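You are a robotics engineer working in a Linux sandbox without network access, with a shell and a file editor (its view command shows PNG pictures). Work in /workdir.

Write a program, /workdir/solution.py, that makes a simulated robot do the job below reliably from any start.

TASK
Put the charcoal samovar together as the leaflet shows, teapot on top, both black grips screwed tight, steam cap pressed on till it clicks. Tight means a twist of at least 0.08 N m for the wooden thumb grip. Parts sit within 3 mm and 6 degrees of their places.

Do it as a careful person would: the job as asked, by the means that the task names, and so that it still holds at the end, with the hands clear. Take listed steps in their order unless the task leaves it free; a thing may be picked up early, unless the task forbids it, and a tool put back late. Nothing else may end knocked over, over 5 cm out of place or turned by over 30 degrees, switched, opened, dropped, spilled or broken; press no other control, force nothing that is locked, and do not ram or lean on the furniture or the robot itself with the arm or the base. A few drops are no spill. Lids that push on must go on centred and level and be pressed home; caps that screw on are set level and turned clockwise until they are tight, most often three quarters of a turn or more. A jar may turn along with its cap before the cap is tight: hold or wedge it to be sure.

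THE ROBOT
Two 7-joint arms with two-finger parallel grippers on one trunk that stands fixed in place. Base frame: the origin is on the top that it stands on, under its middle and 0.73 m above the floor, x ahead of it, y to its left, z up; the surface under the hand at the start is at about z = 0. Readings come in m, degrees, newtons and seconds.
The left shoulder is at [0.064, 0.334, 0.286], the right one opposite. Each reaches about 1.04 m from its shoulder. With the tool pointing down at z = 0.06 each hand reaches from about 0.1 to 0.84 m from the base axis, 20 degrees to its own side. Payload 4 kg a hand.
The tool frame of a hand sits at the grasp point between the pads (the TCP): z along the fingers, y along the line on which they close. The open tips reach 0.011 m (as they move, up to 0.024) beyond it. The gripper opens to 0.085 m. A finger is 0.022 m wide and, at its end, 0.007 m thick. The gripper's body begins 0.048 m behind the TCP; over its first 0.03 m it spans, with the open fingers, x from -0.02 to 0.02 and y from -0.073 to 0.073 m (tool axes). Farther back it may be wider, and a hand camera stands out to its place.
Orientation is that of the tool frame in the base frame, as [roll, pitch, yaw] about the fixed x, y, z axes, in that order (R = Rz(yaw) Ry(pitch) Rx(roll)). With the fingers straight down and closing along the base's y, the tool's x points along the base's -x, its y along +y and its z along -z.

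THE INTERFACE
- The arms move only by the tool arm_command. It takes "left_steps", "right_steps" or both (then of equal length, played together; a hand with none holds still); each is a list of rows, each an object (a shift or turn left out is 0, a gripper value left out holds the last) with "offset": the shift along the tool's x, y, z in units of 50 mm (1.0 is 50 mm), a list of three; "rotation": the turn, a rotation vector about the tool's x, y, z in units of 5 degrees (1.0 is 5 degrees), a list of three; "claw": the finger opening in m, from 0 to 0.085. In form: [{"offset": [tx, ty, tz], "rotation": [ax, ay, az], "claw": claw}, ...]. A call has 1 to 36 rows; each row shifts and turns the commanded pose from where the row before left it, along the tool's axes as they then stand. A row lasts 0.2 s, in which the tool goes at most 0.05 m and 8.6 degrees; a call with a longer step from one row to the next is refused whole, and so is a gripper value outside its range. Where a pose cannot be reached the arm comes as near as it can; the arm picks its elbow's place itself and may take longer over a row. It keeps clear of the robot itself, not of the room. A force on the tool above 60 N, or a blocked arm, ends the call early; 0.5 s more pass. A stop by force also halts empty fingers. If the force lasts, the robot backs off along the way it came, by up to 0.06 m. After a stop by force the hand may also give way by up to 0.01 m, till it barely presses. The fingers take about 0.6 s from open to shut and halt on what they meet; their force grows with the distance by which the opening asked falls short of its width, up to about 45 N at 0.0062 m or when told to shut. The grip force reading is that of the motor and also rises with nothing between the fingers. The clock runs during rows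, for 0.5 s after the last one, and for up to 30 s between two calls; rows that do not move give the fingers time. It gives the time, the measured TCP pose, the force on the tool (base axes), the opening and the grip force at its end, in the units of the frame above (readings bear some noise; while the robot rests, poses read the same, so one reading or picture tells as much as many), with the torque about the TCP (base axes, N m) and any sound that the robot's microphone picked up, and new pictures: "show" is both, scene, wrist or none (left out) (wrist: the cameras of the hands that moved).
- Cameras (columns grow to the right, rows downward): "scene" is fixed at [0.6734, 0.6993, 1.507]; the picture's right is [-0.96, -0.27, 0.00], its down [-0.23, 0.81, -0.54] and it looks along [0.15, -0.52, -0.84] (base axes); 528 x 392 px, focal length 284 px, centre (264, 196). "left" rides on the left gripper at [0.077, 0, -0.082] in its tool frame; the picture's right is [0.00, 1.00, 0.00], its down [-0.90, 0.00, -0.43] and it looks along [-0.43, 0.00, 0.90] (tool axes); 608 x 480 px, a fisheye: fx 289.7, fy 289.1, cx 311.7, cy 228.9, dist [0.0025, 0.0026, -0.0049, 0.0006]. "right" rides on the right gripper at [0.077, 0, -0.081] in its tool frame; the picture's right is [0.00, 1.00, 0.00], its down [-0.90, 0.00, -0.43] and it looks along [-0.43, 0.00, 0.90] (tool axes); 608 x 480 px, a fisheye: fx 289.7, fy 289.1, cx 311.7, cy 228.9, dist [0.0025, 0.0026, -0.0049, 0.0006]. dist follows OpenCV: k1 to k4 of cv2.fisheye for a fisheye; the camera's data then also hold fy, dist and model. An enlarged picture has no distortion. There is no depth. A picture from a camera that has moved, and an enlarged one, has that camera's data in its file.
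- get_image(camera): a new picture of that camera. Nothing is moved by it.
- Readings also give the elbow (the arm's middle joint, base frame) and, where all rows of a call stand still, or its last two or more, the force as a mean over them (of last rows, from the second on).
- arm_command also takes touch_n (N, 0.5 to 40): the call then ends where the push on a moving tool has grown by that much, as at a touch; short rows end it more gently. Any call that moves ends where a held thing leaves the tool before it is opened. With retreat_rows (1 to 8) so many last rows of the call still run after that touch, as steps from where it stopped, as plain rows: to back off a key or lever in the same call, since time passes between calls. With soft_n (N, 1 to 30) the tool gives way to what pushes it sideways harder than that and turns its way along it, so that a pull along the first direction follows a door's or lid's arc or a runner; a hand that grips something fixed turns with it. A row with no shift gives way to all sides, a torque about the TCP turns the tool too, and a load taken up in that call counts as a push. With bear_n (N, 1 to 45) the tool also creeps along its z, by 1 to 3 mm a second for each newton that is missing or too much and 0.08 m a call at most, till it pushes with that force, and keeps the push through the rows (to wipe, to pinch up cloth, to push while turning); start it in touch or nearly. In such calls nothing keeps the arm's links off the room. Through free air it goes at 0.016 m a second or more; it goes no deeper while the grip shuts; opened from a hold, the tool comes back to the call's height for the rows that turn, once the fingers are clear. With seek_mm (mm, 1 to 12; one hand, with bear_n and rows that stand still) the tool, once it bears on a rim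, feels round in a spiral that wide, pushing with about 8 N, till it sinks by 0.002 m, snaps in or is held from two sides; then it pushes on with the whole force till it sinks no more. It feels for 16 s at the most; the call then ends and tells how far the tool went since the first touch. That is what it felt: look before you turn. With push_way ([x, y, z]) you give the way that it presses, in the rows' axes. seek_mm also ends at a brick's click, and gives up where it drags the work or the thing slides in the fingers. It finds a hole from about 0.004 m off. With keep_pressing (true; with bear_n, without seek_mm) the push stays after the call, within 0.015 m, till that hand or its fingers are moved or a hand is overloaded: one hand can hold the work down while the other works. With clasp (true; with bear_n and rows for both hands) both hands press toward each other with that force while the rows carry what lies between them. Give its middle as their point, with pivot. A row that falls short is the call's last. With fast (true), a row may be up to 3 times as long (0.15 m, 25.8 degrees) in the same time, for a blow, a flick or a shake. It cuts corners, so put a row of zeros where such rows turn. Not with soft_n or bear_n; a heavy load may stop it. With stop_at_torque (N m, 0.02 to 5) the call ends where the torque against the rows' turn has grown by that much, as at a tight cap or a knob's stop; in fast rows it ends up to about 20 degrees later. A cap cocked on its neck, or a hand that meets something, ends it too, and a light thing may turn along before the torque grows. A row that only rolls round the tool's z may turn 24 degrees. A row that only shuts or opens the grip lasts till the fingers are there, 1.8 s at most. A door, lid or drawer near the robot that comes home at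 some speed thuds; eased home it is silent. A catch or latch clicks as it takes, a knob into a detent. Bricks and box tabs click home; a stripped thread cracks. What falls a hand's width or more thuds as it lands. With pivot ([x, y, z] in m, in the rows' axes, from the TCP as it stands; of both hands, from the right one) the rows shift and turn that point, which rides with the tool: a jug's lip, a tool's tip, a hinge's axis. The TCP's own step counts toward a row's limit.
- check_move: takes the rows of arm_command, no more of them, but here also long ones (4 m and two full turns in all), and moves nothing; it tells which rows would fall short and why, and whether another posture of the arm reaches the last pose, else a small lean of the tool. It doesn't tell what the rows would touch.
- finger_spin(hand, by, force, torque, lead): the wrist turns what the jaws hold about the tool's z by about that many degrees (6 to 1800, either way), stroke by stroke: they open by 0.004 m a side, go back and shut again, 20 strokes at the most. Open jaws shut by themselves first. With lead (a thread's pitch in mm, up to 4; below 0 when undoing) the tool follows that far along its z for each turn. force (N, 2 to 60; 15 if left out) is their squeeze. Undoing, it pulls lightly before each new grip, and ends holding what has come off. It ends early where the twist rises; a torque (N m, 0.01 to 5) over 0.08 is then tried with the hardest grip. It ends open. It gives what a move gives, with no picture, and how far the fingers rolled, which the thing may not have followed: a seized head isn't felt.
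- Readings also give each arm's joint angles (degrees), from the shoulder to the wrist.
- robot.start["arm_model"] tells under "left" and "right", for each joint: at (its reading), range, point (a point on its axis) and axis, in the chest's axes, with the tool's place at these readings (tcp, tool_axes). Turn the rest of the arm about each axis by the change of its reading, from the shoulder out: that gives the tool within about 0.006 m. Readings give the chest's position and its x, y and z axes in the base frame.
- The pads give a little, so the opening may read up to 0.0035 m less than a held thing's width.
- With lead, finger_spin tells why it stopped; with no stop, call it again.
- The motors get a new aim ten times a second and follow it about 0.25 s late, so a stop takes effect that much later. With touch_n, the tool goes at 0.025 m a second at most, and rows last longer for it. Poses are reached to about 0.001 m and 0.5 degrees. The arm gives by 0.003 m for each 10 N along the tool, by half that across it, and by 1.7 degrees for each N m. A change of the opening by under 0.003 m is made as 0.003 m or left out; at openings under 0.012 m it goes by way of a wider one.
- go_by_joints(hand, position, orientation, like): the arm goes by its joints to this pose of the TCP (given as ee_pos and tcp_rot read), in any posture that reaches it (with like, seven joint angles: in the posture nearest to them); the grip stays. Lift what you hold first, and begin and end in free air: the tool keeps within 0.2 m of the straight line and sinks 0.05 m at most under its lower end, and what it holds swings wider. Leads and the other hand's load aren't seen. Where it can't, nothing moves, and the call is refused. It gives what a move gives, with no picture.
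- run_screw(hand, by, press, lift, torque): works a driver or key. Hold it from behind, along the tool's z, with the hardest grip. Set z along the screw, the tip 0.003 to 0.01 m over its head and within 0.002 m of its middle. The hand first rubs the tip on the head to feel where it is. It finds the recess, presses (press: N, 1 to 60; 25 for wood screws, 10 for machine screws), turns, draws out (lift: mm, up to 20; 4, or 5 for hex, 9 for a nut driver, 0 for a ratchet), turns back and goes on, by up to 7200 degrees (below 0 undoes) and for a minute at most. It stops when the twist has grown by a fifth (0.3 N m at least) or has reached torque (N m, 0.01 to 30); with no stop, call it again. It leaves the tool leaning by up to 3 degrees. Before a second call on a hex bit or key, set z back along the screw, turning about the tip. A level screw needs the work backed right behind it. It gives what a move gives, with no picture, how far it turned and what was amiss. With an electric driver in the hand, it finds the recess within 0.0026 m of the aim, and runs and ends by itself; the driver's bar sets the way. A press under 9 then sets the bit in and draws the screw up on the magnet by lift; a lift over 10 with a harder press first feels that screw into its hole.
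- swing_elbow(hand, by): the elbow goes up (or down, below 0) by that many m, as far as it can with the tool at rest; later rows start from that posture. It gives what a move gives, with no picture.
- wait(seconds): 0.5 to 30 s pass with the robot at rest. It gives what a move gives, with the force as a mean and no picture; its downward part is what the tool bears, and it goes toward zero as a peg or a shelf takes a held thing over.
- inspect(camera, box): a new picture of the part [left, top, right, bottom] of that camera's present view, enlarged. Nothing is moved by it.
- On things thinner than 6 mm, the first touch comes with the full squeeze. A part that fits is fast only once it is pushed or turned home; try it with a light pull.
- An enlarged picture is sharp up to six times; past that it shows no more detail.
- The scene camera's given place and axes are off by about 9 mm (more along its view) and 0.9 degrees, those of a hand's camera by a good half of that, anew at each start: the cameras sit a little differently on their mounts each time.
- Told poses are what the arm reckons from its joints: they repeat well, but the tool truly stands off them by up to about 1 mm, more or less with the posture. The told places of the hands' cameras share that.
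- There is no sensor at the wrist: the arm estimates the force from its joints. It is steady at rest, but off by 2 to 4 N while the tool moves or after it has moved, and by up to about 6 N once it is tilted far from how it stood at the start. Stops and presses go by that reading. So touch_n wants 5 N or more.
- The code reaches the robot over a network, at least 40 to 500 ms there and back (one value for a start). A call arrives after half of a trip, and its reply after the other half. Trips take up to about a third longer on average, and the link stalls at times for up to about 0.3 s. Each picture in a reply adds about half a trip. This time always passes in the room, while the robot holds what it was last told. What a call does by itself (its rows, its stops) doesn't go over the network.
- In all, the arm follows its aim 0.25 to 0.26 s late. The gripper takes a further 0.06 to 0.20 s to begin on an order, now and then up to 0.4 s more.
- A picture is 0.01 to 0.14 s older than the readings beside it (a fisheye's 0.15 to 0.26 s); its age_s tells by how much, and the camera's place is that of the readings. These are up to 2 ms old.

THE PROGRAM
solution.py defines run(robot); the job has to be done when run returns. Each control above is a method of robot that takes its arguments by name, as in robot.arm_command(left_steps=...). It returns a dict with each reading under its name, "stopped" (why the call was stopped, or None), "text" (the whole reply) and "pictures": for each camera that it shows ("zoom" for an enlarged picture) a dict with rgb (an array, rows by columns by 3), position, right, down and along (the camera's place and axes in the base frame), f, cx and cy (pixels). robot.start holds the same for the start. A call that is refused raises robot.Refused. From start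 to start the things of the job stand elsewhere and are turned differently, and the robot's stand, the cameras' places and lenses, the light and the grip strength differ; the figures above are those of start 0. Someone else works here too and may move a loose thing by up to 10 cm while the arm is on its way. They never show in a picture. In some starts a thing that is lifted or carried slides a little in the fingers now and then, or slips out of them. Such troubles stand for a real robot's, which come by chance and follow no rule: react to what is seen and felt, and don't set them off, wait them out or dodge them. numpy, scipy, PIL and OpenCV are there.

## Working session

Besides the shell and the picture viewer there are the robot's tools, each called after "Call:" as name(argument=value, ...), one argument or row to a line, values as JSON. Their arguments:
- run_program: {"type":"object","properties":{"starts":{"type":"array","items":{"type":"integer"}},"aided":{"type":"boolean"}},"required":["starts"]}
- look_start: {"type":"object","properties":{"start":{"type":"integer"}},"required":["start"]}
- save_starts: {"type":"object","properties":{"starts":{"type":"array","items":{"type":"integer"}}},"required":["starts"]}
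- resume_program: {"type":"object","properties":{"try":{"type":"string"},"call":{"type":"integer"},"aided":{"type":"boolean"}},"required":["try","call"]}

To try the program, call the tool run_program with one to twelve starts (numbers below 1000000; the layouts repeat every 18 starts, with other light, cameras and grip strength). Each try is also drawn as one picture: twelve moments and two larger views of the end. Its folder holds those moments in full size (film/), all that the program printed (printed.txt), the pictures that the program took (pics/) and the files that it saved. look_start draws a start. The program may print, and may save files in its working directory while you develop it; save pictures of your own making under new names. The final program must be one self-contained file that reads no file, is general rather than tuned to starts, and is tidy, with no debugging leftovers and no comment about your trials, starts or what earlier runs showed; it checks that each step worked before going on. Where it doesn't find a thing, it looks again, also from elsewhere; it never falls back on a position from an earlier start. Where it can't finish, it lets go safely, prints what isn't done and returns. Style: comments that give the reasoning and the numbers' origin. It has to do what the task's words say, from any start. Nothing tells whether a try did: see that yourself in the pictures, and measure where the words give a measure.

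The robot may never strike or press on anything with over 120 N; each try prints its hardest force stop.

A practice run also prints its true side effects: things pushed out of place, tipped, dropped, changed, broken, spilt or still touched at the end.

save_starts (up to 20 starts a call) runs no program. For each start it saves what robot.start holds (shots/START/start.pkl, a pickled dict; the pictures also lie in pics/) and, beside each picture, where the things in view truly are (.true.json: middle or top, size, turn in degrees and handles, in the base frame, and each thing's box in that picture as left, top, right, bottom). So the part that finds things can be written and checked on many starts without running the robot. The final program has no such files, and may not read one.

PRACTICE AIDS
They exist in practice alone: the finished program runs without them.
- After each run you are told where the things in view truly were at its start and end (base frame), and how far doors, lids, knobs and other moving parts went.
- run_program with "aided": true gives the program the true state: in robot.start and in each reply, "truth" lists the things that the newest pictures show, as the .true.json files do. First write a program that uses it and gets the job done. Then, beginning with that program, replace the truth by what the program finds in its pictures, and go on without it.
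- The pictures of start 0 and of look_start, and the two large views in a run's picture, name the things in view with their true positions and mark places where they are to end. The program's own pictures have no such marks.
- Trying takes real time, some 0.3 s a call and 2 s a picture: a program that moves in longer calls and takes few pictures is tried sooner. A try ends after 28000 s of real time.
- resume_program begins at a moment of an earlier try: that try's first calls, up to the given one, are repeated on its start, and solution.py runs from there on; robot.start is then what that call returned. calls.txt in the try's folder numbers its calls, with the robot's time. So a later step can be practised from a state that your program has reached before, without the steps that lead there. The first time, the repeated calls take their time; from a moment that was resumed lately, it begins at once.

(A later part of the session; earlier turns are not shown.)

View /tmp/s.png

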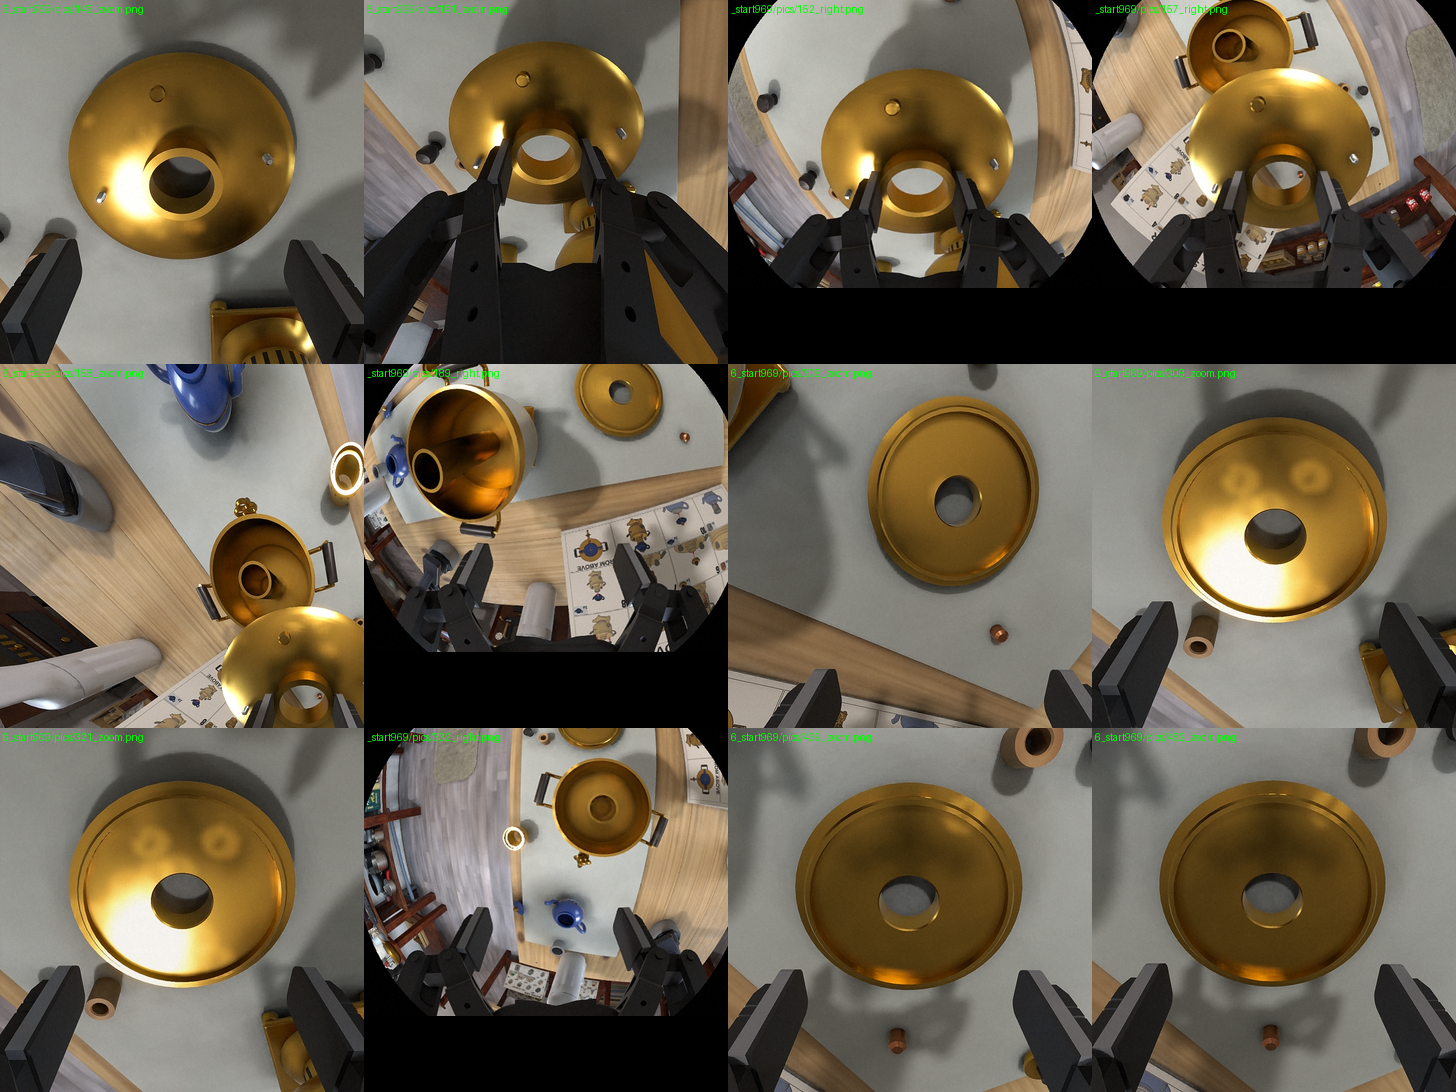

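```bash
cd /workdir && cat dev/src/70_plan.py dev/src/80_handle.py
```

```text
# ---------------------------------------------------------------- choosing a grasp

HOVER = 60 * MM  # the hand looks from this far over its grasp: the tips then clear the tallest part by 40 mm
REACH_IN = 80 * MM  # a slanted way in is this long: from outside the body's belly to its foot
ABOVE = 15 * MM  # a load waits this far over the height at which it could first touch
SPARE, SEAT_SPARE = 14 * MM, 8 * MM  # how much wider than the part the fingers come and go: on the board, at a seat
MOST_LEAN = 74 * DEG  # beyond this the wrist would touch the table
SEAT_LEAN = 39 * DEG  # up to here the camera still sees the seat, and the hand keeps clear of the samovar
MOST_TIP = 75 * DEG  # one grasp tips a part by this much at ease: from 45 degrees of lean to 30 the other way

# Where a load may go: its poses, whether its turn about its axis is free, the heights from which it may touch and is
# let go, how far the hand may lean there, and how much wider the fingers may open.
Target = namedtuple("Target", "poses any_spin entry drop lean spare is_seat")
Plan = namedtuple("Plan", "cost arm grasp width target")


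def board_target(poses, any_spin, drop):
    """Places of rest on the board. The last 30 mm are felt for, in case something lies there unseen."""
    return Target(poses, any_spin, 30 * MM, drop, MOST_LEAN, SPARE, False)


@functools.lru_cache(1)  # a table takes up to 20 MB, so only that of the part in work is kept
def grasp_table(part):
    """Ways to pinch a part: tool poses in its axes, widths, costs, and families that differ only on the pad."""
    lean, across, deep = (v.ravel() for v in np.meshgrid(np.arange(-170, 181, 10), np.arange(-9, 10, 3) * MM,
                                                         np.arange(-4, 14) * MM))
    table = []
    for number, hold in enumerate(part.holds):
        width = hold.width * MM
        tip = tip_reach(width)
        line = np.outer(np.arange(hold.low + 0.25, hold.high, 0.5), Z * MM)
        tools = (shift(line.mean(0)) @ turn(np.outer(lean * DEG, Y)) @ DOWN
                 @ shift(np.column_stack([across, 0 * deep, deep - tip])))
        x, _, z = np.moveaxis(carry(inverse(tools), line), -1, 0)
        # bite is the length (mm) of the held stretch that lies on the pad; near the pad's edge it counts less.
        bite = 0.5 * np.clip(np.minimum(PAD_HALF - np.abs(x), tip - z) / (2.5 * MM), 0, 1).sum(1)
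        depth = np.where(np.abs(x) < PAD_HALF, tip - z, 0).max(1)
        for place in hold.places:
            room = [part.shape.distance(carry(hold.turns[0] @ place @ tools, tip_points(width) + ahead * Z)
                                        .reshape(-1, 3)).reshape(len(tools), -1).min(1) for ahead in (0, 1 * MM)]
            # The camera rides on the tool's +x side, and cannot see much of what lies on the other.
            in_view = carry(inverse(place @ tools), [part.shape.middle])[:, 0, 0] > -30 * MM
            good = (bite >= min(2.5, 0.9 * (hold.high - hold.low))) & (room[0] > 1 * MM) & in_view
            # All costs are scaled so that 1 is a clear drawback, like a joint at its limit or a lean of 35 degrees.
            # Here these are a short or shallow bite, little room, a pinch off the pad's middle and a second hold.
            cost = (5 / np.clip(bite, 1, 10) + 0.15 * (room[1] < 1 * MM) + 12 * np.abs(across) + 8 * np.abs(deep)
                    + 1.5 * number + 60 * np.maximum(4.5 * MM - depth, 0))
            for spin in hold.turns:
                table.append((spin @ place @ tools[good], np.full(good.sum(), width), cost[good],
                              1000 * len(table) + lean[good]))
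    return [np.concatenate(column) for column in zip(*table)]


def tools_at(target, grasps):
    """The tool's pose for each grasp (rows) as it lets go at each of the target's poses (columns)."""
    if target.any_spin:
        grasps = standing((0, 0, 0), np.pi / 2 - heading(grasps[:, :3, 1])) @ grasps
    return raised(target.poses, target.drop)[None] @ grasps[:, None]


def gets_past(part, grasp, tool, width, spare):
    """Whether the opened hand clears the part itself on its way down to tool, or up from there."""
    hand = np.concatenate([carry(tool, hand_points(width + 3 * MM, 6)), *carry(
        withdrawn(tool, np.linspace(0.1, 0.7, 4) * HOVER), hand_points(width + spare - 4 * MM, 6))])
    return part.shape.distance(carry(grasp @ inverse(tool), hand)).min() > 0.3 * MM


class Planner(Finder):
    def awkwardness(self, arm, tools, lift):
        """The cost of tool poses that the hand has to come down to from lift above."""
        cost = (arm.strain(tools) + arm.strain(withdrawn(tools, lift))) / 2 + (lean_of(tools) / (35 * DEG)) ** 2
        for other, pose in self.refused:
            if other is arm:
                # What failed is ruled out, to 40 mm and 20 degrees, and speaks for the other arm around that place.
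                cost = np.where(np.abs((tools - pose) * (1, 1, 1, 8)).max((-1, -2)) < 0.35, np.inf,
                                cost + (np.linalg.norm((tools - pose)[..., :3, 3], axis=-1) < 0.04))
        return cost

    def tightness(self, arm, tool, width, spare, lift, part):
        """The cost of how near the hand comes to other things on its way down to tool; infinite if it touches."""
        wide = min(width + spare, OPEN)
        for spacing, steps in ((25, 1), (6, 4)):  # a few points rule out most poses quickly
            points = np.concatenate([carry(tool, hand_points(width, spacing)), arm.forearm_points(tool),
                                     *carry(withdrawn(tool, np.linspace(0, lift, steps)), hand_points(wide, spacing))])
            gap = self.gap(points, self.things(part))
            # A plan leaves a millimetre for the part to lie otherwise in the fingers than was meant.
            if min(gap, self.height(points)) < (0.2 if arm.load else 1.2) * MM:
                return np.inf
        return 4 * MM / (gap + 1 * MM)

    def placing(self, arm, part, grasp, width, target):
        """The best of the target's poses for this grasp, as its cost and the tool's pose."""
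        tools = tools_at(target, grasp[None])[0]
        costs = self.awkwardness(arm, tools, target.entry + ABOVE) + np.where(lean_of(tools) > target.lean, np.inf, 0)
        if arm.load:
            costs += 0.15 * np.linalg.norm(rotation_vector(inverse(arm.pose) @ tools), axis=1)
        best = np.inf, None
        for tried, k in enumerate(np.argsort(costs)[:100]):
            # 0.13 is the least that tightness can add. With the load in hand, more time is spent on the choice.
            if costs[k] + 0.13 < best[0] and (arm.load or tried < 2 or best[1] is None):
                cost = costs[k] + self.tightness(arm, tools[k], width, target.spare, target.entry + ABOVE, part)
                best = min(best, (cost, tools[k]), key=lambda choice: choice[0])
        return best

    def plan_for(self, part, target):
        """The best arm and grasp to take the part from where it is to the target, or None."""
        grasps, widths, costs, families = grasp_table(part)
        keep = np.flatnonzero(lean_of(part.pose @ grasps) < MOST_LEAN)
        # All the target's poses are as high as its first two, and tilted like one of these.
        at_goal = tools_at(target._replace(poses=target.poses[:2]), grasps[keep])
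        at_goal = at_goal[np.arange(len(keep)), lean_of(at_goal).argmin(1)]
        fine = lean_of(at_goal) <= target.lean
        keep, at_goal = keep[fine], at_goal[fine]
        costs = costs.copy()
        for width in np.unique(widths[keep]):  # the corners of the pads need room at both ends of the move
            these = widths[keep] == width
            corners = np.concatenate([tip_points(w)[[0, 8, 9, 10, 11, 19, 20, 21]] for w in (width, width + SPARE)])
            here, there = carry(part.pose @ grasps[keep[these]], corners), carry(at_goal[these], corners)
            room = np.min([self.height(here), self.height(there), self.gap(here, self.things(part))], 0)
            costs[keep[these]] += np.where(room < 1.3 * MM, np.inf, 0.6 * MM / np.maximum(room, 1 * MM))
        keep = keep[np.argsort(costs[keep])]  # only the best of each family is kept
        keep = keep[np.unique(families[keep], return_index=True)[1]]
        choices = []
        for arm in self.arms if len(keep) else ():
            taking = costs[keep] + self.awkwardness(arm, part.pose @ grasps[keep], HOVER)
            taking += 0.3 * np.linalg.norm(arm.pose[:3, 3] - part.pose[:3, 3])
            leaving = self.awkwardness(arm, tools_at(target, grasps[keep]), target.entry + ABOVE).min(1)
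            choices += [(a + b, a, arm, g) for a, b, g in zip(taking, leaving, keep) if np.isfinite(a + b)]
        plans = []
        # The costly check of the whole hand goes to the likeliest choices only, until eight have passed it.
        for least, taking, arm, g in sorted(choices, key=lambda choice: choice[0]):
            if len(plans) == 8 or any(least + 0.3 > plan.cost for plan in plans):
                break
            tool = part.pose @ grasps[g]
            cost = taking + self.tightness(arm, tool, widths[g], SPARE, HOVER, part)
            if np.isfinite(cost) and gets_past(part, grasps[g], tool, widths[g], SPARE):
                leaving, tool = self.placing(arm, part, grasps[g], widths[g], target)
                if np.isfinite(leaving) and gets_past(part, grasps[g], tool, widths[g], target.spare):
                    plans.append(Plan(cost + leaving, arm, grasps[g], widths[g], target))
        return min(plans, key=lambda plan: plan.cost, default=None)

    def seat_target(self, part):
        """The part's seats. In a stack, the play of each part is used to lean it back toward the body's axis."""
        seats = part.seats()
        if part.host.round:
            seats = shift(np.clip((part.due() - seats[0])[:3, 3] / 2, -0.5 * MM, 0.5 * MM) * (1, 1, 0)) @ seats
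        return Target(seats, part.round, part.entry, part.drop, SEAT_LEAN, SEAT_SPARE, True)

    def free_places(self, part):
        """Poses on the board with room for the part, in easy reach of an arm that also reaches its seat."""
        grid = np.stack(np.meshgrid(np.arange(-0.4, 0.41, 0.02), np.arange(-0.11, 0.12, 0.02), [BOARD_TOP]), -1)
        spots = carry(self.board.pose, grid.reshape(-1, 3))
        ring = level(np.arange(12) * 30 * DEG)
        room = self.gap(spots[:, None] + np.concatenate([r * ring + h * Z for h in (0.015, 0.08, 0.13)
                                                         for r in (0.01, part.shape.radius + 0.02)]), self.things(part))
        seat = part.seats()[0, :3, 3] + (part.entry + 0.05) * Z
        ease = [sum(arm.strain(tool_pose(p, heading(p - arm.shoulder))) for p in (spots + 0.03 * Z, seat))
                for arm in self.arms]
        cost = np.minimum(np.min(ease, 0), 9) + 30 * MM / np.maximum(room, 0.1 * MM) + 2 * apart(spots, part.middle)
        cost += 8 * np.maximum(0.32 - spots[:, 0], 0)  # close to the robot, its arms are in each other's way
        chosen = []
        while len(chosen) < 8:
            chosen.append(spots[cost.argmin()])
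            cost[apart(spots, chosen[-1]) < 0.06] += 9
        return (shift(np.array(chosen))[:, None] @ spins(12)).reshape(-1, 4, 4)

    def rest_target(self, part, tilt, rolled):
        """Ways to leave the part on the board, tilted to either side about its own y, or if rolled, about its x."""
        poses = self.free_places(part)
        if tilt > 40 * DEG:
            # It will be stood up by a hand that leans over from its top end, so it has to point a way that allows that.
            tools = poses[:, None] @ tool_pose(0.03 * Z, np.array([np.pi, 0]), np.outer([50, 30], DEG * Y))
            ease = np.min([(arm.strain(tools) + arm.strain(raised(tools, HOVER))).sum(1) for arm in self.arms], 0)
            ease += 30 * (FAR - self.gap(carry(tools[:, 0], hand_points(OPEN, 14)), self.things(part)))
            poses = poses[np.argsort(ease)[:40]]
        ways = turn(tilt * Y) @ spins(4)[rolled::2] @ shift(-part.shape.middle[2] * Z)
        ways = raised(ways, -carry(ways, part.shape.cloud)[..., 2].min(1))
        return board_target((poses[:, None] @ ways).reshape(-1, 4, 4), part.round, 1.5 * MM * (tilt > 0))

    def targets(self, part):
        """Where a part may go next, the best first: its seat, a rest where it settles nearer to upright, any rest."""
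        yield self.seat_target(part)
        tilt = angle_between(part.pose[:3, 2], Z)
        # The key stands on a narrow end, and would not right itself.
        less = [0] if part is self.key else np.arange(max(tilt - MOST_TIP, 0), tilt, 15 * DEG)
        for goal in (*less, tilt):
            yield self.rest_target(part, goal, rolled=not part.round)  # bow, handle and spout stick out along x

    def plan(self, part):
        return next(filter(None, (self.plan_for(part, target) for target in self.targets(part))), None)

    def slanted_ways(self, part):
        """Ways to reach in for a part along the fingers and pinch it anyhow, the best first: arm, tool pose, width."""
        cloud, others, ways = carry(part.pose, part.shape.cloud), self.things(part), []
        steps = shift(np.outer(np.linspace(0, -REACH_IN, 6), Z))
        for yaw, lean in itertools.product(np.arange(0, 360, 15) * DEG, np.arange(-70, 71, 10) * DEG):
            across = level(yaw + np.pi / 2)
            span = (cloud - part.middle) @ across
            width = round(np.ptp(span), 3)
            if width > OPEN - SPARE:
                continue
            # The tips go 5 mm past the part's middle, if they then stay 2 mm off the ground even when shut.
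            tool = tool_pose(part.middle + (span.min() + width / 2) * across, yaw, lean * across)
            tool = tool @ shift((5 * MM - tip_reach(width)) * Z)
            lowest = min(self.height(carry(tool, tip_points(w))) for w in (0, width + SPARE))
            tool = raised(tool, max(2 * MM - lowest, 0))
            costs = [self.awkwardness(arm, tool @ steps[::5], 0).mean() for arm in self.arms]
            if np.isfinite(min(costs)):
                hand = np.concatenate([hand_points(w, 8) for w in (width, width + SPARE)])
                for arm, cost in zip(self.arms, costs):
                    points = np.concatenate([carry(tool @ steps, hand), arm.forearm_points(tool @ steps)], 1)
                    gap = self.gap(points, others).min()
                    if np.isfinite(cost) and min(gap, self.height(points).min()) > 1.5 * MM:
                        ways.append((0.3 * cost + 8 * MM / gap + 20 * width, arm, tool, width))
        return [way[1:] for way in sorted(ways, key=lambda way: way[0])]


# ---------------------------------------------------------------- taking a part and putting it down

TOUCH = 7  # N: the force reading is off by up to 4 N while the tool moves


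class Handler(Planner):
    def approach(self, part):
        """Brings a hand over the part. Returns a plan that still suits the part as it is seen from there."""
        for attempt in range(6):
            plan, planned = self.plan(part), part.pose
            if not plan:
                self.draw_out(part)
                continue
            tool = planned @ plan.grasp
            if not self.reach(plan.arm, withdrawn(tool, HOVER), [tool]):
                self.refused.append((plan.arm, tool))
                continue
            self.examine(plan.arm, part)
            # A plan has 7 mm to spare on each side of the part. If the part is farther off than half that, it is
            # made anew; each round allows more, so that errors of measurement cannot keep it going for ever.
            if alike(planned, part.pose, (3 + attempt) * MM, (5 + 2 * attempt) * DEG):
                return plan
        raise Trouble("no grasp works out")

    def draw_out(self, part):
        """Moves a part that lies too near the body for a proper grasp to a free place, and leaves it as it lay."""
        for arm, tool, width in self.slanted_ways(part)[:6]:
            outside = tool @ shift(-REACH_IN * Z)
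            self.refused.append((arm, tool))  # if it comes to this again, another way is due
            if self.reach(arm, outside, [tool]):
                break
        else:
            self.find_anew(part.middle)
            raise Trouble("no grasp is within reach")
        lying = shift(-np.r_[part.middle[:2], carry(part.pose, part.shape.cloud)[:, 2].min()]) @ part.pose
        arm.fingers(width + SPARE)
        with contextlib.suppress(Trouble):  # whatever happens, the hand has to come out the way that it went in
            arm.slide(tool, 5 * MM, touch_n=TOUCH + 3)
            arm.load, arm.held = part, inverse(arm.pose) @ part.pose
            arm.fingers(0)
            arm.slide(outside, 10 * MM)
        arm.slide(outside, 10 * MM)
        if not arm.load or arm.opening < 1 * MM:
            raise Trouble("it was not drawn out")
        self.set_down(arm, board_target(self.free_places(part) @ lying, False, 1.5 * MM), watch=False)

    def pinch(self, part, plan, opening):
        """Lowers the hand from over its grasp, and shuts it on the part."""
        arm, tool = plan.arm, part.pose @ plan.grasp
        arm.fingers(plan.width + SPARE)
        if arm.sink(tool, HOVER - 15 * MM, 0, 5 * MM, TOUCH + 3):
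            if arm.short_of(tool) > 3 * MM:
                self.refused.append((arm, tool))
                raise Trouble("the fingers met something on the way down")
            arm.slide(withdrawn(arm.pose, 1.5 * MM))
        arm.fingers(opening)
        # The pads give, so the opening may read up to 3.5 mm under the width.
        if not max(plan.width - 4 * MM, 1 * MM) < arm.opening < plan.width + 2 * MM:
            raise Trouble("the fingers did not close on it")

    def take(self, part):
        """Picks the part up. Returns the arm, and the target that the grasp was chosen for."""
        plan = self.approach(part)
        arm = plan.arm
        self.pinch(part, plan, 0)
        arm.load, arm.held = part, inverse(arm.pose) @ part.pose
        lifted, away = withdrawn(arm.pose, HOVER), level(heading(part.middle - self.body.middle))
        # A large part that has fallen beside the body may lie under the tap or a handle, and has to leave at a slant.
        overhung = part.large and self.gap(carry(lifted @ arm.held, part.shape.cloud), [self.body]) < 20 * MM
        if not (overhung and self.travel(arm, shift(0.08 * away) @ lifted)):
            arm.slide(lifted, 15 * MM)
        self.check_load(arm)
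        return arm, plan.target

    def let_go(self, arm, spare=SEAT_SPARE):
        """Opens the fingers a little, rises clear and opens them wide."""
        if arm.load:
            arm.load.pose = arm.pose @ arm.held
        arm.load = None
        arm.fingers(arm.opening + spare)
        arm.slide(withdrawn(arm.pose, HOVER))
        arm.fingers(OPEN)

    def tool_for(self, arm, target):
        tool = self.placing(arm, arm.load, inverse(arm.held), arm.opening, target)[1]
        if tool is None:
            raise Trouble("the hand cannot bring it to its place as it is held")
        return tool

    def stop_beside(self, arm, over, mouth, radius):
        """Takes the load beside the tool pose over, to where the camera sees past it and steeply down on mouth."""
        view = View(arm.lens)
        view.told = view.camera = MOUNT
        hide_hand(view, arm.opening)
        view.free[covered(view, [carry(inverse(MOUNT) @ arm.held, cloud) for cloud in arm.load.shape.clouds], 8)] = 0
        steps = np.arange(-0.14, 0.15, 0.02)
        offsets = np.stack(np.meshgrid(steps, steps, [0, 0.03, 0.07]), -1).reshape(-1, 3)
        stops = shift(offsets) @ over
        eyes = (stops @ MOUNT)[:, :3, 3]
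        rings = mouth + np.concatenate([r * level(np.arange(12) * 30 * DEG) for r in (radius / 3, radius)])
        shown = view.sees(view.project(carry(inverse(stops), rings))).mean(1)
        # Seeing the whole mouth counts most, then a steep view, then a short way on to the seat.
        cost = (5 * (1 - shown) + (angle_between(eyes - mouth, Z) / (35 * DEG)) ** 2
                + 5 * np.linalg.norm(offsets, axis=1) + arm.strain(stops))
        clear = (stops[k] for k in np.argsort(cost) if np.isfinite(cost[k])
                 and self.gap(np.linspace(mouth + 0.03 * unit(eyes[k] - mouth), eyes[k], 25), self.things()) > 8 * MM
                 and self.gap(arm.bulk(stops[k]), self.things()) > 12 * MM)
        if not any(self.reach(arm, stop, [over]) for stop in itertools.islice(clear, 3)):
            raise Trouble("no way leads to its place")

    def check_seat(self, arm):
        """Measures the load's seat with the camera that also measures the load, so that its errors cancel."""
        part = arm.load
        over = raised(self.tool_for(arm, self.seat_target(part)), part.entry + ABOVE)
        mouth, radius = carry(part.seats()[0], part.entry * Z), part.shape.high[1] + 12 * MM
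        self.stop_beside(arm, over, mouth, radius - 8 * MM)
        if part.large:  # if it has tipped in the fingers, it hangs low enough to strike the samovar
            self.check_load(arm)
        # From so near, the handles hardly show, so the body's heading is taken as known.
        wide = self.check_body(arm, 0.2)[1]
        mouth = carry(part.seats()[0], part.entry * Z)
        # The body is measured alone here, as the cover has 0.5 mm of play on it.
        turning, alone = (0.2, True) if part.host is self.body else (24, False)
        if not self.check_standing(part.host, [arm.look(mouth, radius), wide], 5 * MM, turning, alone):
            part.host.doubted = True
            raise Trouble(f"the {part.host.name} is no longer where it was")

    def line_up(self, arm, target, watch):
        """Brings the load to just over the target, and again if it has slid on the way. Returns the tool's goal."""
        for _ in range(3):
            held, tool = arm.held, self.tool_for(arm, target)
            if not self.reach(arm, withdrawn(tool, target.entry + ABOVE), [tool]):
                self.refused.append((arm, tool))
                continue
            if watch:
                self.check_load(arm)
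            if alike(held, arm.held, 4 * MM, 4 * DEG):
                return nearest(tools_at(target, inverse(arm.held)[None])[0], tool)
        raise Trouble("it does not get in line with its place")

    def put(self, arm, target, watch=True):
        """Lowers the load until it touches. If it catches on a rim, it is lifted and tried again a little aside."""
        # Two goes aim at the middle, and four go round it by about the error of a measurement.
        for offset in [np.zeros(3)] * 2 + list(0.9 * MM * level(np.arange(4) * 90 * DEG)):
            tool = shift(offset) @ self.line_up(arm, target, watch)
            # Heights are good to 1 mm on a seat. A harder push would drag the part aside, as the arm yields.
            arm.sink(tool, target.entry + 8 * MM, 0 if target.drop else -1.5 * MM, 2 * MM, TOUCH)
            # A load that is not watched may hang otherwise than is thought, so it is left wherever it touches.
            if arm.short_of(tool) < (arm.load.proud + 2 * MM if target.is_seat else 6 * MM) or not watch:
                return
            arm.slide(withdrawn(tool, target.entry + ABOVE))
            if not target.is_seat:  # something lies there unseen
                elsewhere = apart(target.poses[:, :3, 3], (tool @ arm.held)[:3, 3]) > 40 * MM
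                target = target._replace(poses=target.poses[elsewhere])
        raise Trouble("it does not go in")

    def set_down(self, arm, target, watch=True):
        """Leaves the load at a place of rest, and looks how it has settled there."""
        part = arm.load
        self.put(arm, target, watch)
        self.let_go(arm, target.spare)
        part.pose = raised(part.pose, -target.drop)
        self.examine(arm, part)

    def free_hand(self, arm):
        """Leaves the hand empty, open and in free air, whatever it was doing."""
        part = arm.load
        if part:
            arm.slide(raised(arm.pose, 30 * MM))
            part.pose = arm.pose @ arm.held
        if part and arm.opening < 1 * MM:
            arm.load = None
            if apart(part.pose[:3, 3], part.seats()[0, :3, 3]) < 15 * MM:  # it may have dropped right into place
                part.suppose_seated()
            else:
                part.forget()
        if arm.load:
            targets = (self.rest_target(part, tilt * DEG, rolled) for tilt in range(0, 181, 15) for rolled in (0, 1))
            fitting = (target for target in targets
                       if self.placing(arm, part, inverse(arm.held), arm.opening, target)[1] is not None)
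            target = next(fitting, None)
            if not target:
                raise Trouble("there is no place to put it down")
            self.set_down(arm, target, watch=False)
        if arm.opening < OPEN - 3 * MM:
            self.let_go(arm)
```

```bash
cd /workdir && cat dev/src/35_hand.py; sed -n 1,100p dev/src/90_job.py; cat dev/src/65_eyes.py
```

```text
# ---------------------------------------------------------------- the hand's outline (tool axes)

OPEN = 0.085
DOWN = turn(Y * np.pi)
# A hand camera's nominal pose in the tool's axes.
MOUNT = frame(np.column_stack([Y, unit([-0.9028, 0, -0.43]), unit([-0.43, 0, 0.9028])]), (0.0769, 0, -0.0818))
PAD_HALF = 11 * MM


def tip_reach(opening):
    """How far the finger tips stand beyond the TCP: the pads swing on 57 mm links, from 11 mm (open) to 24 mm."""
    return np.sqrt(0.05715 ** 2 - (opening / 2 - 0.0049) ** 2) - 0.0326


def hand_bars(opening):
    """The hand as bars, in mm: the two ends (y, z) of the middle line, half the width, and the span in x."""
    face, tip = opening / 2 / MM, tip_reach(opening) / MM
    joint, elbow = (face + 8, tip - 45), (face + 26, tip - 50)
    finger = [((face + 3.3, tip), (face + 3.3, tip - 37.5), 3.3, -11, 11),
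              ((face + 10, tip - 6), (face + 10, tip - 42), 3.5, -7.5, 7.5),
              ((face + 7, tip - 38), (12.7, -80), 7, -19, 19),
              (joint, (face + 32, tip - 50), 7, -13.5, 13.5),
              (elbow, (63, -108 + 1.4 * tip), 7, -14, 14)]
    mirrored = [((-a[0], a[1]), (-b[0], b[1]), *rest) for a, b, *rest in finger]
    return finger + mirrored + [((0, -46), (0, -78), 27, -17, 17), ((0, -78), (0, -140), 40, -36, 36)]


# The wrist, the camera, and the block on the other side.
UNSEEN_BARS = [((0, -140), (0, -300), 43, -43, 43), ((0, -72), (0, -126), 20, 36, 90),
               ((0, -78), (0, -140), 16, -52, -36)]


def bar_points(bar, gap):
    """Points on a bar's surface, at most gap (mm) apart."""
    a, b, half, x0, x1 = np.array(bar[0], float), np.array(bar[1], float), *bar[2:]
    counts = [int(size / gap) + 2 for size in (np.linalg.norm(b - a), 2 * half, x1 - x0)]
    grid = np.stack(np.meshgrid(*[np.linspace(0, 1, n) for n in counts]), -1).reshape(-1, 3)
    s, t, u = grid[((grid == 0) | (grid == 1)).any(1)].T
    flat = a + s[:, None] * (b - a) + (2 * t[:, None] - 1) * half * (unit(b - a) @ [[0, 1], [-1, 0]])
    return np.column_stack([x0 + u * (x1 - x0), flat]) * MM


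@functools.lru_cache(64)
def hand_points(opening, gap):
    """Points on the hand's surface: gap (mm) apart on the fingers, twice that on the bulkier pieces behind them."""
    return np.concatenate([bar_points(bar, gap if bar[2] < 10 else 2 * gap)
                           for bar in hand_bars(opening) + UNSEEN_BARS])


def tip_points(opening):
    """Points on the pads' ends, where a grasp is tightest; the inner ones keep 1.5 mm off what is pinched."""
    across = np.linspace(-PAD_HALF, PAD_HALF, 9)
    return np.array([(x, side * (opening / 2 + depth * MM), tip_reach(opening))
                     for side in (-1, 1) for depth, xs in ((1.5, across), (6.6, across[::8])) for x in xs])


# ---------------------------------------------------------------- the job

STROKE = 147 * DEG  # this much roll always fits into the wrist's range, one way round or the other
GRIP_WIDTH = 23 * MM


class Job(Handler):
    def misfit(self, part, pose):
        """How far a pose is off the part's seat: sideways and upward (m), and its tilt (radians)."""
        error = inverse(part.seats()[0]) @ pose
        return apart(error[:3, 3], 0), error[2, 3], angle_between(error[:3, 2], Z)

    def sits_well(self, part, pose):
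        """Whether a part may stay on its seat. A wrong turn about its axis does not count: true_up mends that."""
        aside, up, tilt = self.misfit(part, pose)
        if part.proud:
            # Anywhere this near it is threaded on its pin. Lifted again, it might take the cover along.
            return aside < 8 * MM and tilt < 20 * DEG
        # The task allows 3 mm and 6 degrees. As the measurement has its error, a part that is off by two thirds of
        # that is set again, twice at most. The infuser cannot be taken out again.
        limit = 2 / 3 if part.placings < 3 and part is not self.infuser else 1
        return max(aside / (3 * MM), abs(up) / (3 * MM), tilt / (6 * DEG)) < limit

    def accept(self, part, pose):
        """Notes where a part that sits well has been seen."""
        part.doubted = False
        if part.proud:  # it has no play on its pin, so its place tells how the cover is turned
            error = heading(carry(inverse(part.host.pose), pose[:3, 3])) - heading(part.seat[:3, 3])
            self.move(part.host, part.host.pose @ turn(Z * error))
            part.pose = part.seats()[0]
        else:
            self.move(part, upright(pose, part.due()[2, 3]))

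    def verify(self, part, arm=None):
        """Measures a part on its seat, from two sides at a time. It stays mounted only if it sits well."""
        whole, radius, seen = self.with_fittings(part), part.shape.radius + 15 * MM, None
        arm = arm or self.vantage(part.middle, 0.15 + radius, radius)
        views = [arm.look(part.middle, radius)]
        for _ in range(3):
            self.vantage(part.middle, 0.15 + radius, radius, [arm], views[-2:])
            views.append(arm.look(part.middle, radius))
            pose = part.pose if part.round else self.spun(whole, views[-2:], part.pose, 30)
            match = self.refit(whole, views[-2:], pose, spread(3, 3, 3, 0 if part.round else 3), 8 * MM)
            seen = match.pose if match.share > THERE else seen
            if match.share > THERE and self.sits_well(part, seen):
                self.accept(part, seen)
                return
        part.mounted = part.doubted = False
        if seen is None:
            part.forget()
            for rider in self.riders(part):
                rider.doubted = True
            raise Trouble("it is not seen on its seat")
        self.move(part, seen)
        aside, up, tilt = self.misfit(part, seen)
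        raise Trouble(f"it sits {aside / MM:.1f} mm aside, {up / MM:.1f} mm high and {tilt / DEG:.0f} degrees askew")

    def bring(self, part):
        """Takes a part to its seat, or to a place on the board from where it can be taken better."""
        if part.pose is None:
            self.find([part], part.last_seen)
            if part.pose is None or self.sits_well(part, part.pose):
                part.suppose_seated()
                raise Trouble("it is not found anywhere else, so it is looked for on its seat")
        arm, target = self.take(part)
        part.fast, part.strokes, arm.clicked = False, 0, False
        if not target.is_seat:
            self.set_down(arm, target)
            return
        self.check_seat(arm)
        self.put(arm, self.seat_target(part))
        if part is self.cap:
            # Pushed this far it stands firm. It would slide between the pads at 15 N, before it clicks.
            arm.command([{}] * 5, bear_n=11)
            part.fast = arm.clicked
        part.mounted, part.doubted, part.placings = True, True, part.placings + 1
        self.let_go(arm)
        part.pose = raised(part.pose, -part.drop)
        for rider in self.riders(part):
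            rider.pose = nearest(rider.seats(), rider.pose)
        self.verify(part, arm)

    def stand_over(self, point, facing=None, sweep=0.0):
        """Brings an upright hand over point, where it can roll on by sweep. Returns the arm and the tool's goal.

        The fingers close across the heading facing, or else across the line from the arm's shoulder.
        """
        choices = [(arm.strain(tool_pose(point, yaw - np.linspace(0, sweep, 12))).mean()
                    + 2 * apart(arm.pose[:3, 3], point), arm, tool_pose(point, yaw)) for arm in self.arms
                   for yaw in ([heading(point - arm.shoulder)] if facing is None else [facing, facing + np.pi])]
        for cost, arm, tool in sorted(choices, key=lambda choice: choice[0]):
            if np.isfinite(cost) and self.reach(arm, raised(tool, 45 * MM), [tool]):
                return arm, tool
        raise Trouble("neither hand can stand upright over it")

    def screw(self, grip):
        """Turns a thumb grip clockwise until it withstands 0.15 N m, which is well over the 0.08 asked for."""
        # The fingers close along the cover's rim, so they hold the cover against the twist. The tips reach down to


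# ---------------------------------------------------------------- keeping track of things by sight

THERE = 0.35  # a thing meets 0.5 to 0.9 of its edges where it is expected, and under 0.15 when it is gone


def spread(across, up, tilt, spin):
    """How far a thing may be off: in mm across and along its axis, in degrees of tilt and about its axis."""
    return np.array([across * MM, across * MM, up * MM, tilt * DEG, tilt * DEG, spin * DEG])


class Eyes(Scene):
    def aim(self, views, thing, pose):
        """Tells the views which things stand in the way of one that is looked for at pose."""
        middle = carry(pose, thing.shape.middle)
        placed = [(other, other.pose) for other in self.things(*thing.members)]
        placed += [(arm.load, arm.pose @ arm.held) for arm in self.arms if arm.load not in (None, thing)]
        for view in views:
            eye, view.blockers = view.camera[:3, 3], []
            for other, at in placed:
                ray, toward = middle - eye, carry(at, other.shape.middle) - eye
                beside = np.linalg.norm(toward - np.clip(toward @ ray / (ray @ ray), 0, 1) * ray)
                if len(other.shape.bands) and beside < other.shape.radius + thing.shape.radius:
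                    view.blockers.append((other.shape, inverse(view.camera) @ at))

    def refit(self, thing, views, pose, allowed, reach=0.0, pivot=None):
        """Fits a thing near pose. With reach, its place in the last view is first searched for that far around."""
        self.aim(views, thing, pose)
        pivot = pose @ shift(thing.shape.middle[2] * Z) if pivot is None else pivot
        # Coarse rounds draw a fit in from farther, but may also draw a good one off to a neighbouring edge.
        starts = [(FINE, np.zeros(6)), (COARSE + FINE, np.zeros(6))]
        for guess in search(thing.shape, views[-1], [pose], reach, 0.6 * MM, 1) if reach else ():
            found = carry(guess, thing.shape.middle)
            moved, ray = (found - np.array([carry(pose, thing.shape.middle), views[-1].camera[:3, 3]])) @ pivot[:3, :3]
            # The search cannot tell depth, so the likeliest place on the line of sight is taken.
            weighted = ray / (allowed[:3] + 1e-6) ** 2
            starts.append((COARSE + FINE, np.r_[moved - ray * (moved @ weighted) / (ray @ weighted), 0, 0, 0]))
        return max((fit(thing.shape, views, pose, allowed, widths, pivot, x) for widths, x in starts),
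                   key=lambda match: match.share)

    def spun(self, thing, views, pose, most=180):
        """The pose turned about its axis, by up to most degrees, to where the thing's details fit best."""
        core, details = thing.shape.split()
        self.aim(views, thing, pose)
        for view in views:
            view.blockers.append((core, inverse(view.camera) @ pose))
        # Steps of 2 degrees bring a detail 55 mm off the axis to within 1 mm of its place.
        guesses = pose @ standing((0, 0, 0), np.arange(-most, most, 2) * DEG)
        turns = {round(heading((inverse(pose) @ guess)[:3, 0]) / DEG) for view in views
                 for guess in search(details, view, guesses, 1.2 * MM, 1.2 * MM, 8)}
        # The first round reaches 1.5 mm to each side in the closest view.
        scale = max(view.f / np.linalg.norm(view.camera[:3, 3] - pose[:3, 3]) for view in views)
        widths = np.geomspace(max(1.2 * MM * scale, 4), 1, 7)
        matches = [fit(details, views, pose @ turn(Z * angle * DEG), spread(0.5, 0.5, 0, 3), widths)
                   for angle in sorted(turns | {0})]
        self.aim(views, thing, pose)
        best = max(matches, key=lambda match: match.merit, default=Match(pose, 0, 0))
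        return pose @ turn(Z * heading((inverse(pose) @ best.pose)[:3, 0]))

    def calibrate(self, arm):
        """Measures how the arm's camera sits on its mount, from four views of the open body. Returns these."""
        body, views, seen = self.body, [], []
        top = carry(body.pose, 0.18 * Z)
        outward = heading(top - arm.shoulder)
        # Rolling the hand shows the mount's sideways error and tilt; shifting it shows the error in its roll.
        for roll, beside in ((-100, 0.04), (-10, -0.05), (10, 0.05), (100, -0.04)):
            yaw = outward + roll * DEG
            position = top + 0.12 * Z + beside * level(yaw + np.pi / 2)
            position -= max(0, apart(position, arm.shoulder) - 0.6) * level(outward)
            if self.reach(arm, tool_pose(position, yaw)):
                view = arm.look(top - 0.02 * Z, 0.125)
                match = self.refit(body, [view], body.pose, spread(15, 15, 1.5, 3), 30 * MM)
                if match.share > 0.5:
                    views.append(view)
                    seen.append(inverse(view.camera) @ match.pose)
        if len(views) < 3:
            raise Trouble(f"the {arm.side} camera does not make out the body")

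        # Twelve numbers are sought: six that move the body, and six that move the camera on its mount.
        allowed = np.r_[spread(20, 0, 0, 5), spread(8, 12, 1, 1)]
        marks = np.array([(0, 0, 200), (0, 70, 165), (70, -40, 165), (-70, -40, 165)]) * MM

        def place(x, view):
            return inverse(view.told @ nudge(x[6:])) @ body.pose @ nudge(x[:6])

        def misses(u):
            gaps = [carry(place(allowed * u, view), marks) - carry(pose, marks) for view, pose in zip(views, seen)]
            return np.r_[u, np.ravel(gaps) / (0.3 * MM)]

        x = allowed * least_squares(misses, np.zeros(12)).x
        x, share, _ = solve(body.shape, views, place, allowed, FINE, x)
        if share < 0.5:
            raise Trouble(f"the {arm.side} camera's views of the body do not agree")
        arm.fix, body.pose = nudge(x[6:]), body.pose @ nudge(x[:6])
        return views

    def check_standing(self, thing, views, reach, turning, alone=False):
        """Looks for a thing that stands flat at a known height and may have turned by about turning degrees.

        If it is still there, its pose is brought up to date.
        """
        whole, pose = thing if alone else self.with_fittings(thing), thing.pose
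        if turning > 5 and not thing.round:
            pose = self.spun(whole, views, pose, turning)
        match = self.refit(whole, views, pose, spread(2, 0, 0, 0 if thing.round else min(turning, 2)), reach)
        if match.share > THERE:
            self.move(thing, match.pose)
        return match.share > THERE

    def check_body(self, arm, turning):
        """Measures the body from where the hand is, which cancels the error of the arm's reckoning around there."""
        view = arm.look(carry(self.body.pose, 0.16 * Z), 0.135)
        return self.check_standing(self.body, [view], 15 * MM, turning), view

    def check_load(self, arm):
        """Measures how the part lies in the fingers: the pads fix it along y, but it may slide and tip between them."""
        part = arm.load
        view = arm.look(carry(arm.pose @ arm.held, part.shape.middle), part.shape.radius + 12 * MM)
        pose, pivot = arm.pose @ arm.held, arm.pose @ shift((tip_reach(arm.opening) - 5 * MM) * Z)
        allowed = np.r_[np.array([2, 0.5, 1]) * MM, np.array([0.3, 3, 0.5]) * DEG]
        match = self.refit(part, [view], pose, allowed, 5 * MM, pivot)
        if match.share < 0.6:  # it may have slid or tipped by more than a fit can follow
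            tipped = pivot @ turn(np.outer(np.arange(-90, 91, 6) * DEG, Y)) @ inverse(pivot) @ pose
            for guess in search(part.shape, view, tipped, 12 * MM, 1 * MM, 5):
                # The search cannot tell depth, so the part is put back between the pads before it is fitted.
                guess = shift(pivot[:3, 1] * (pivot[:3, 1] @ (pose - guess)[:3, 3])) @ guess
                other = fit(part.shape, [view], guess, allowed * (2, 1, 4, 1, 2, 1), COARSE + FINE, pivot)
                if other.share > match.share + 0.05:
                    match = other
        if match.share < THERE:
            raise Trouble("it is not seen in the fingers")
        arm.held = inverse(arm.pose) @ match.pose
```

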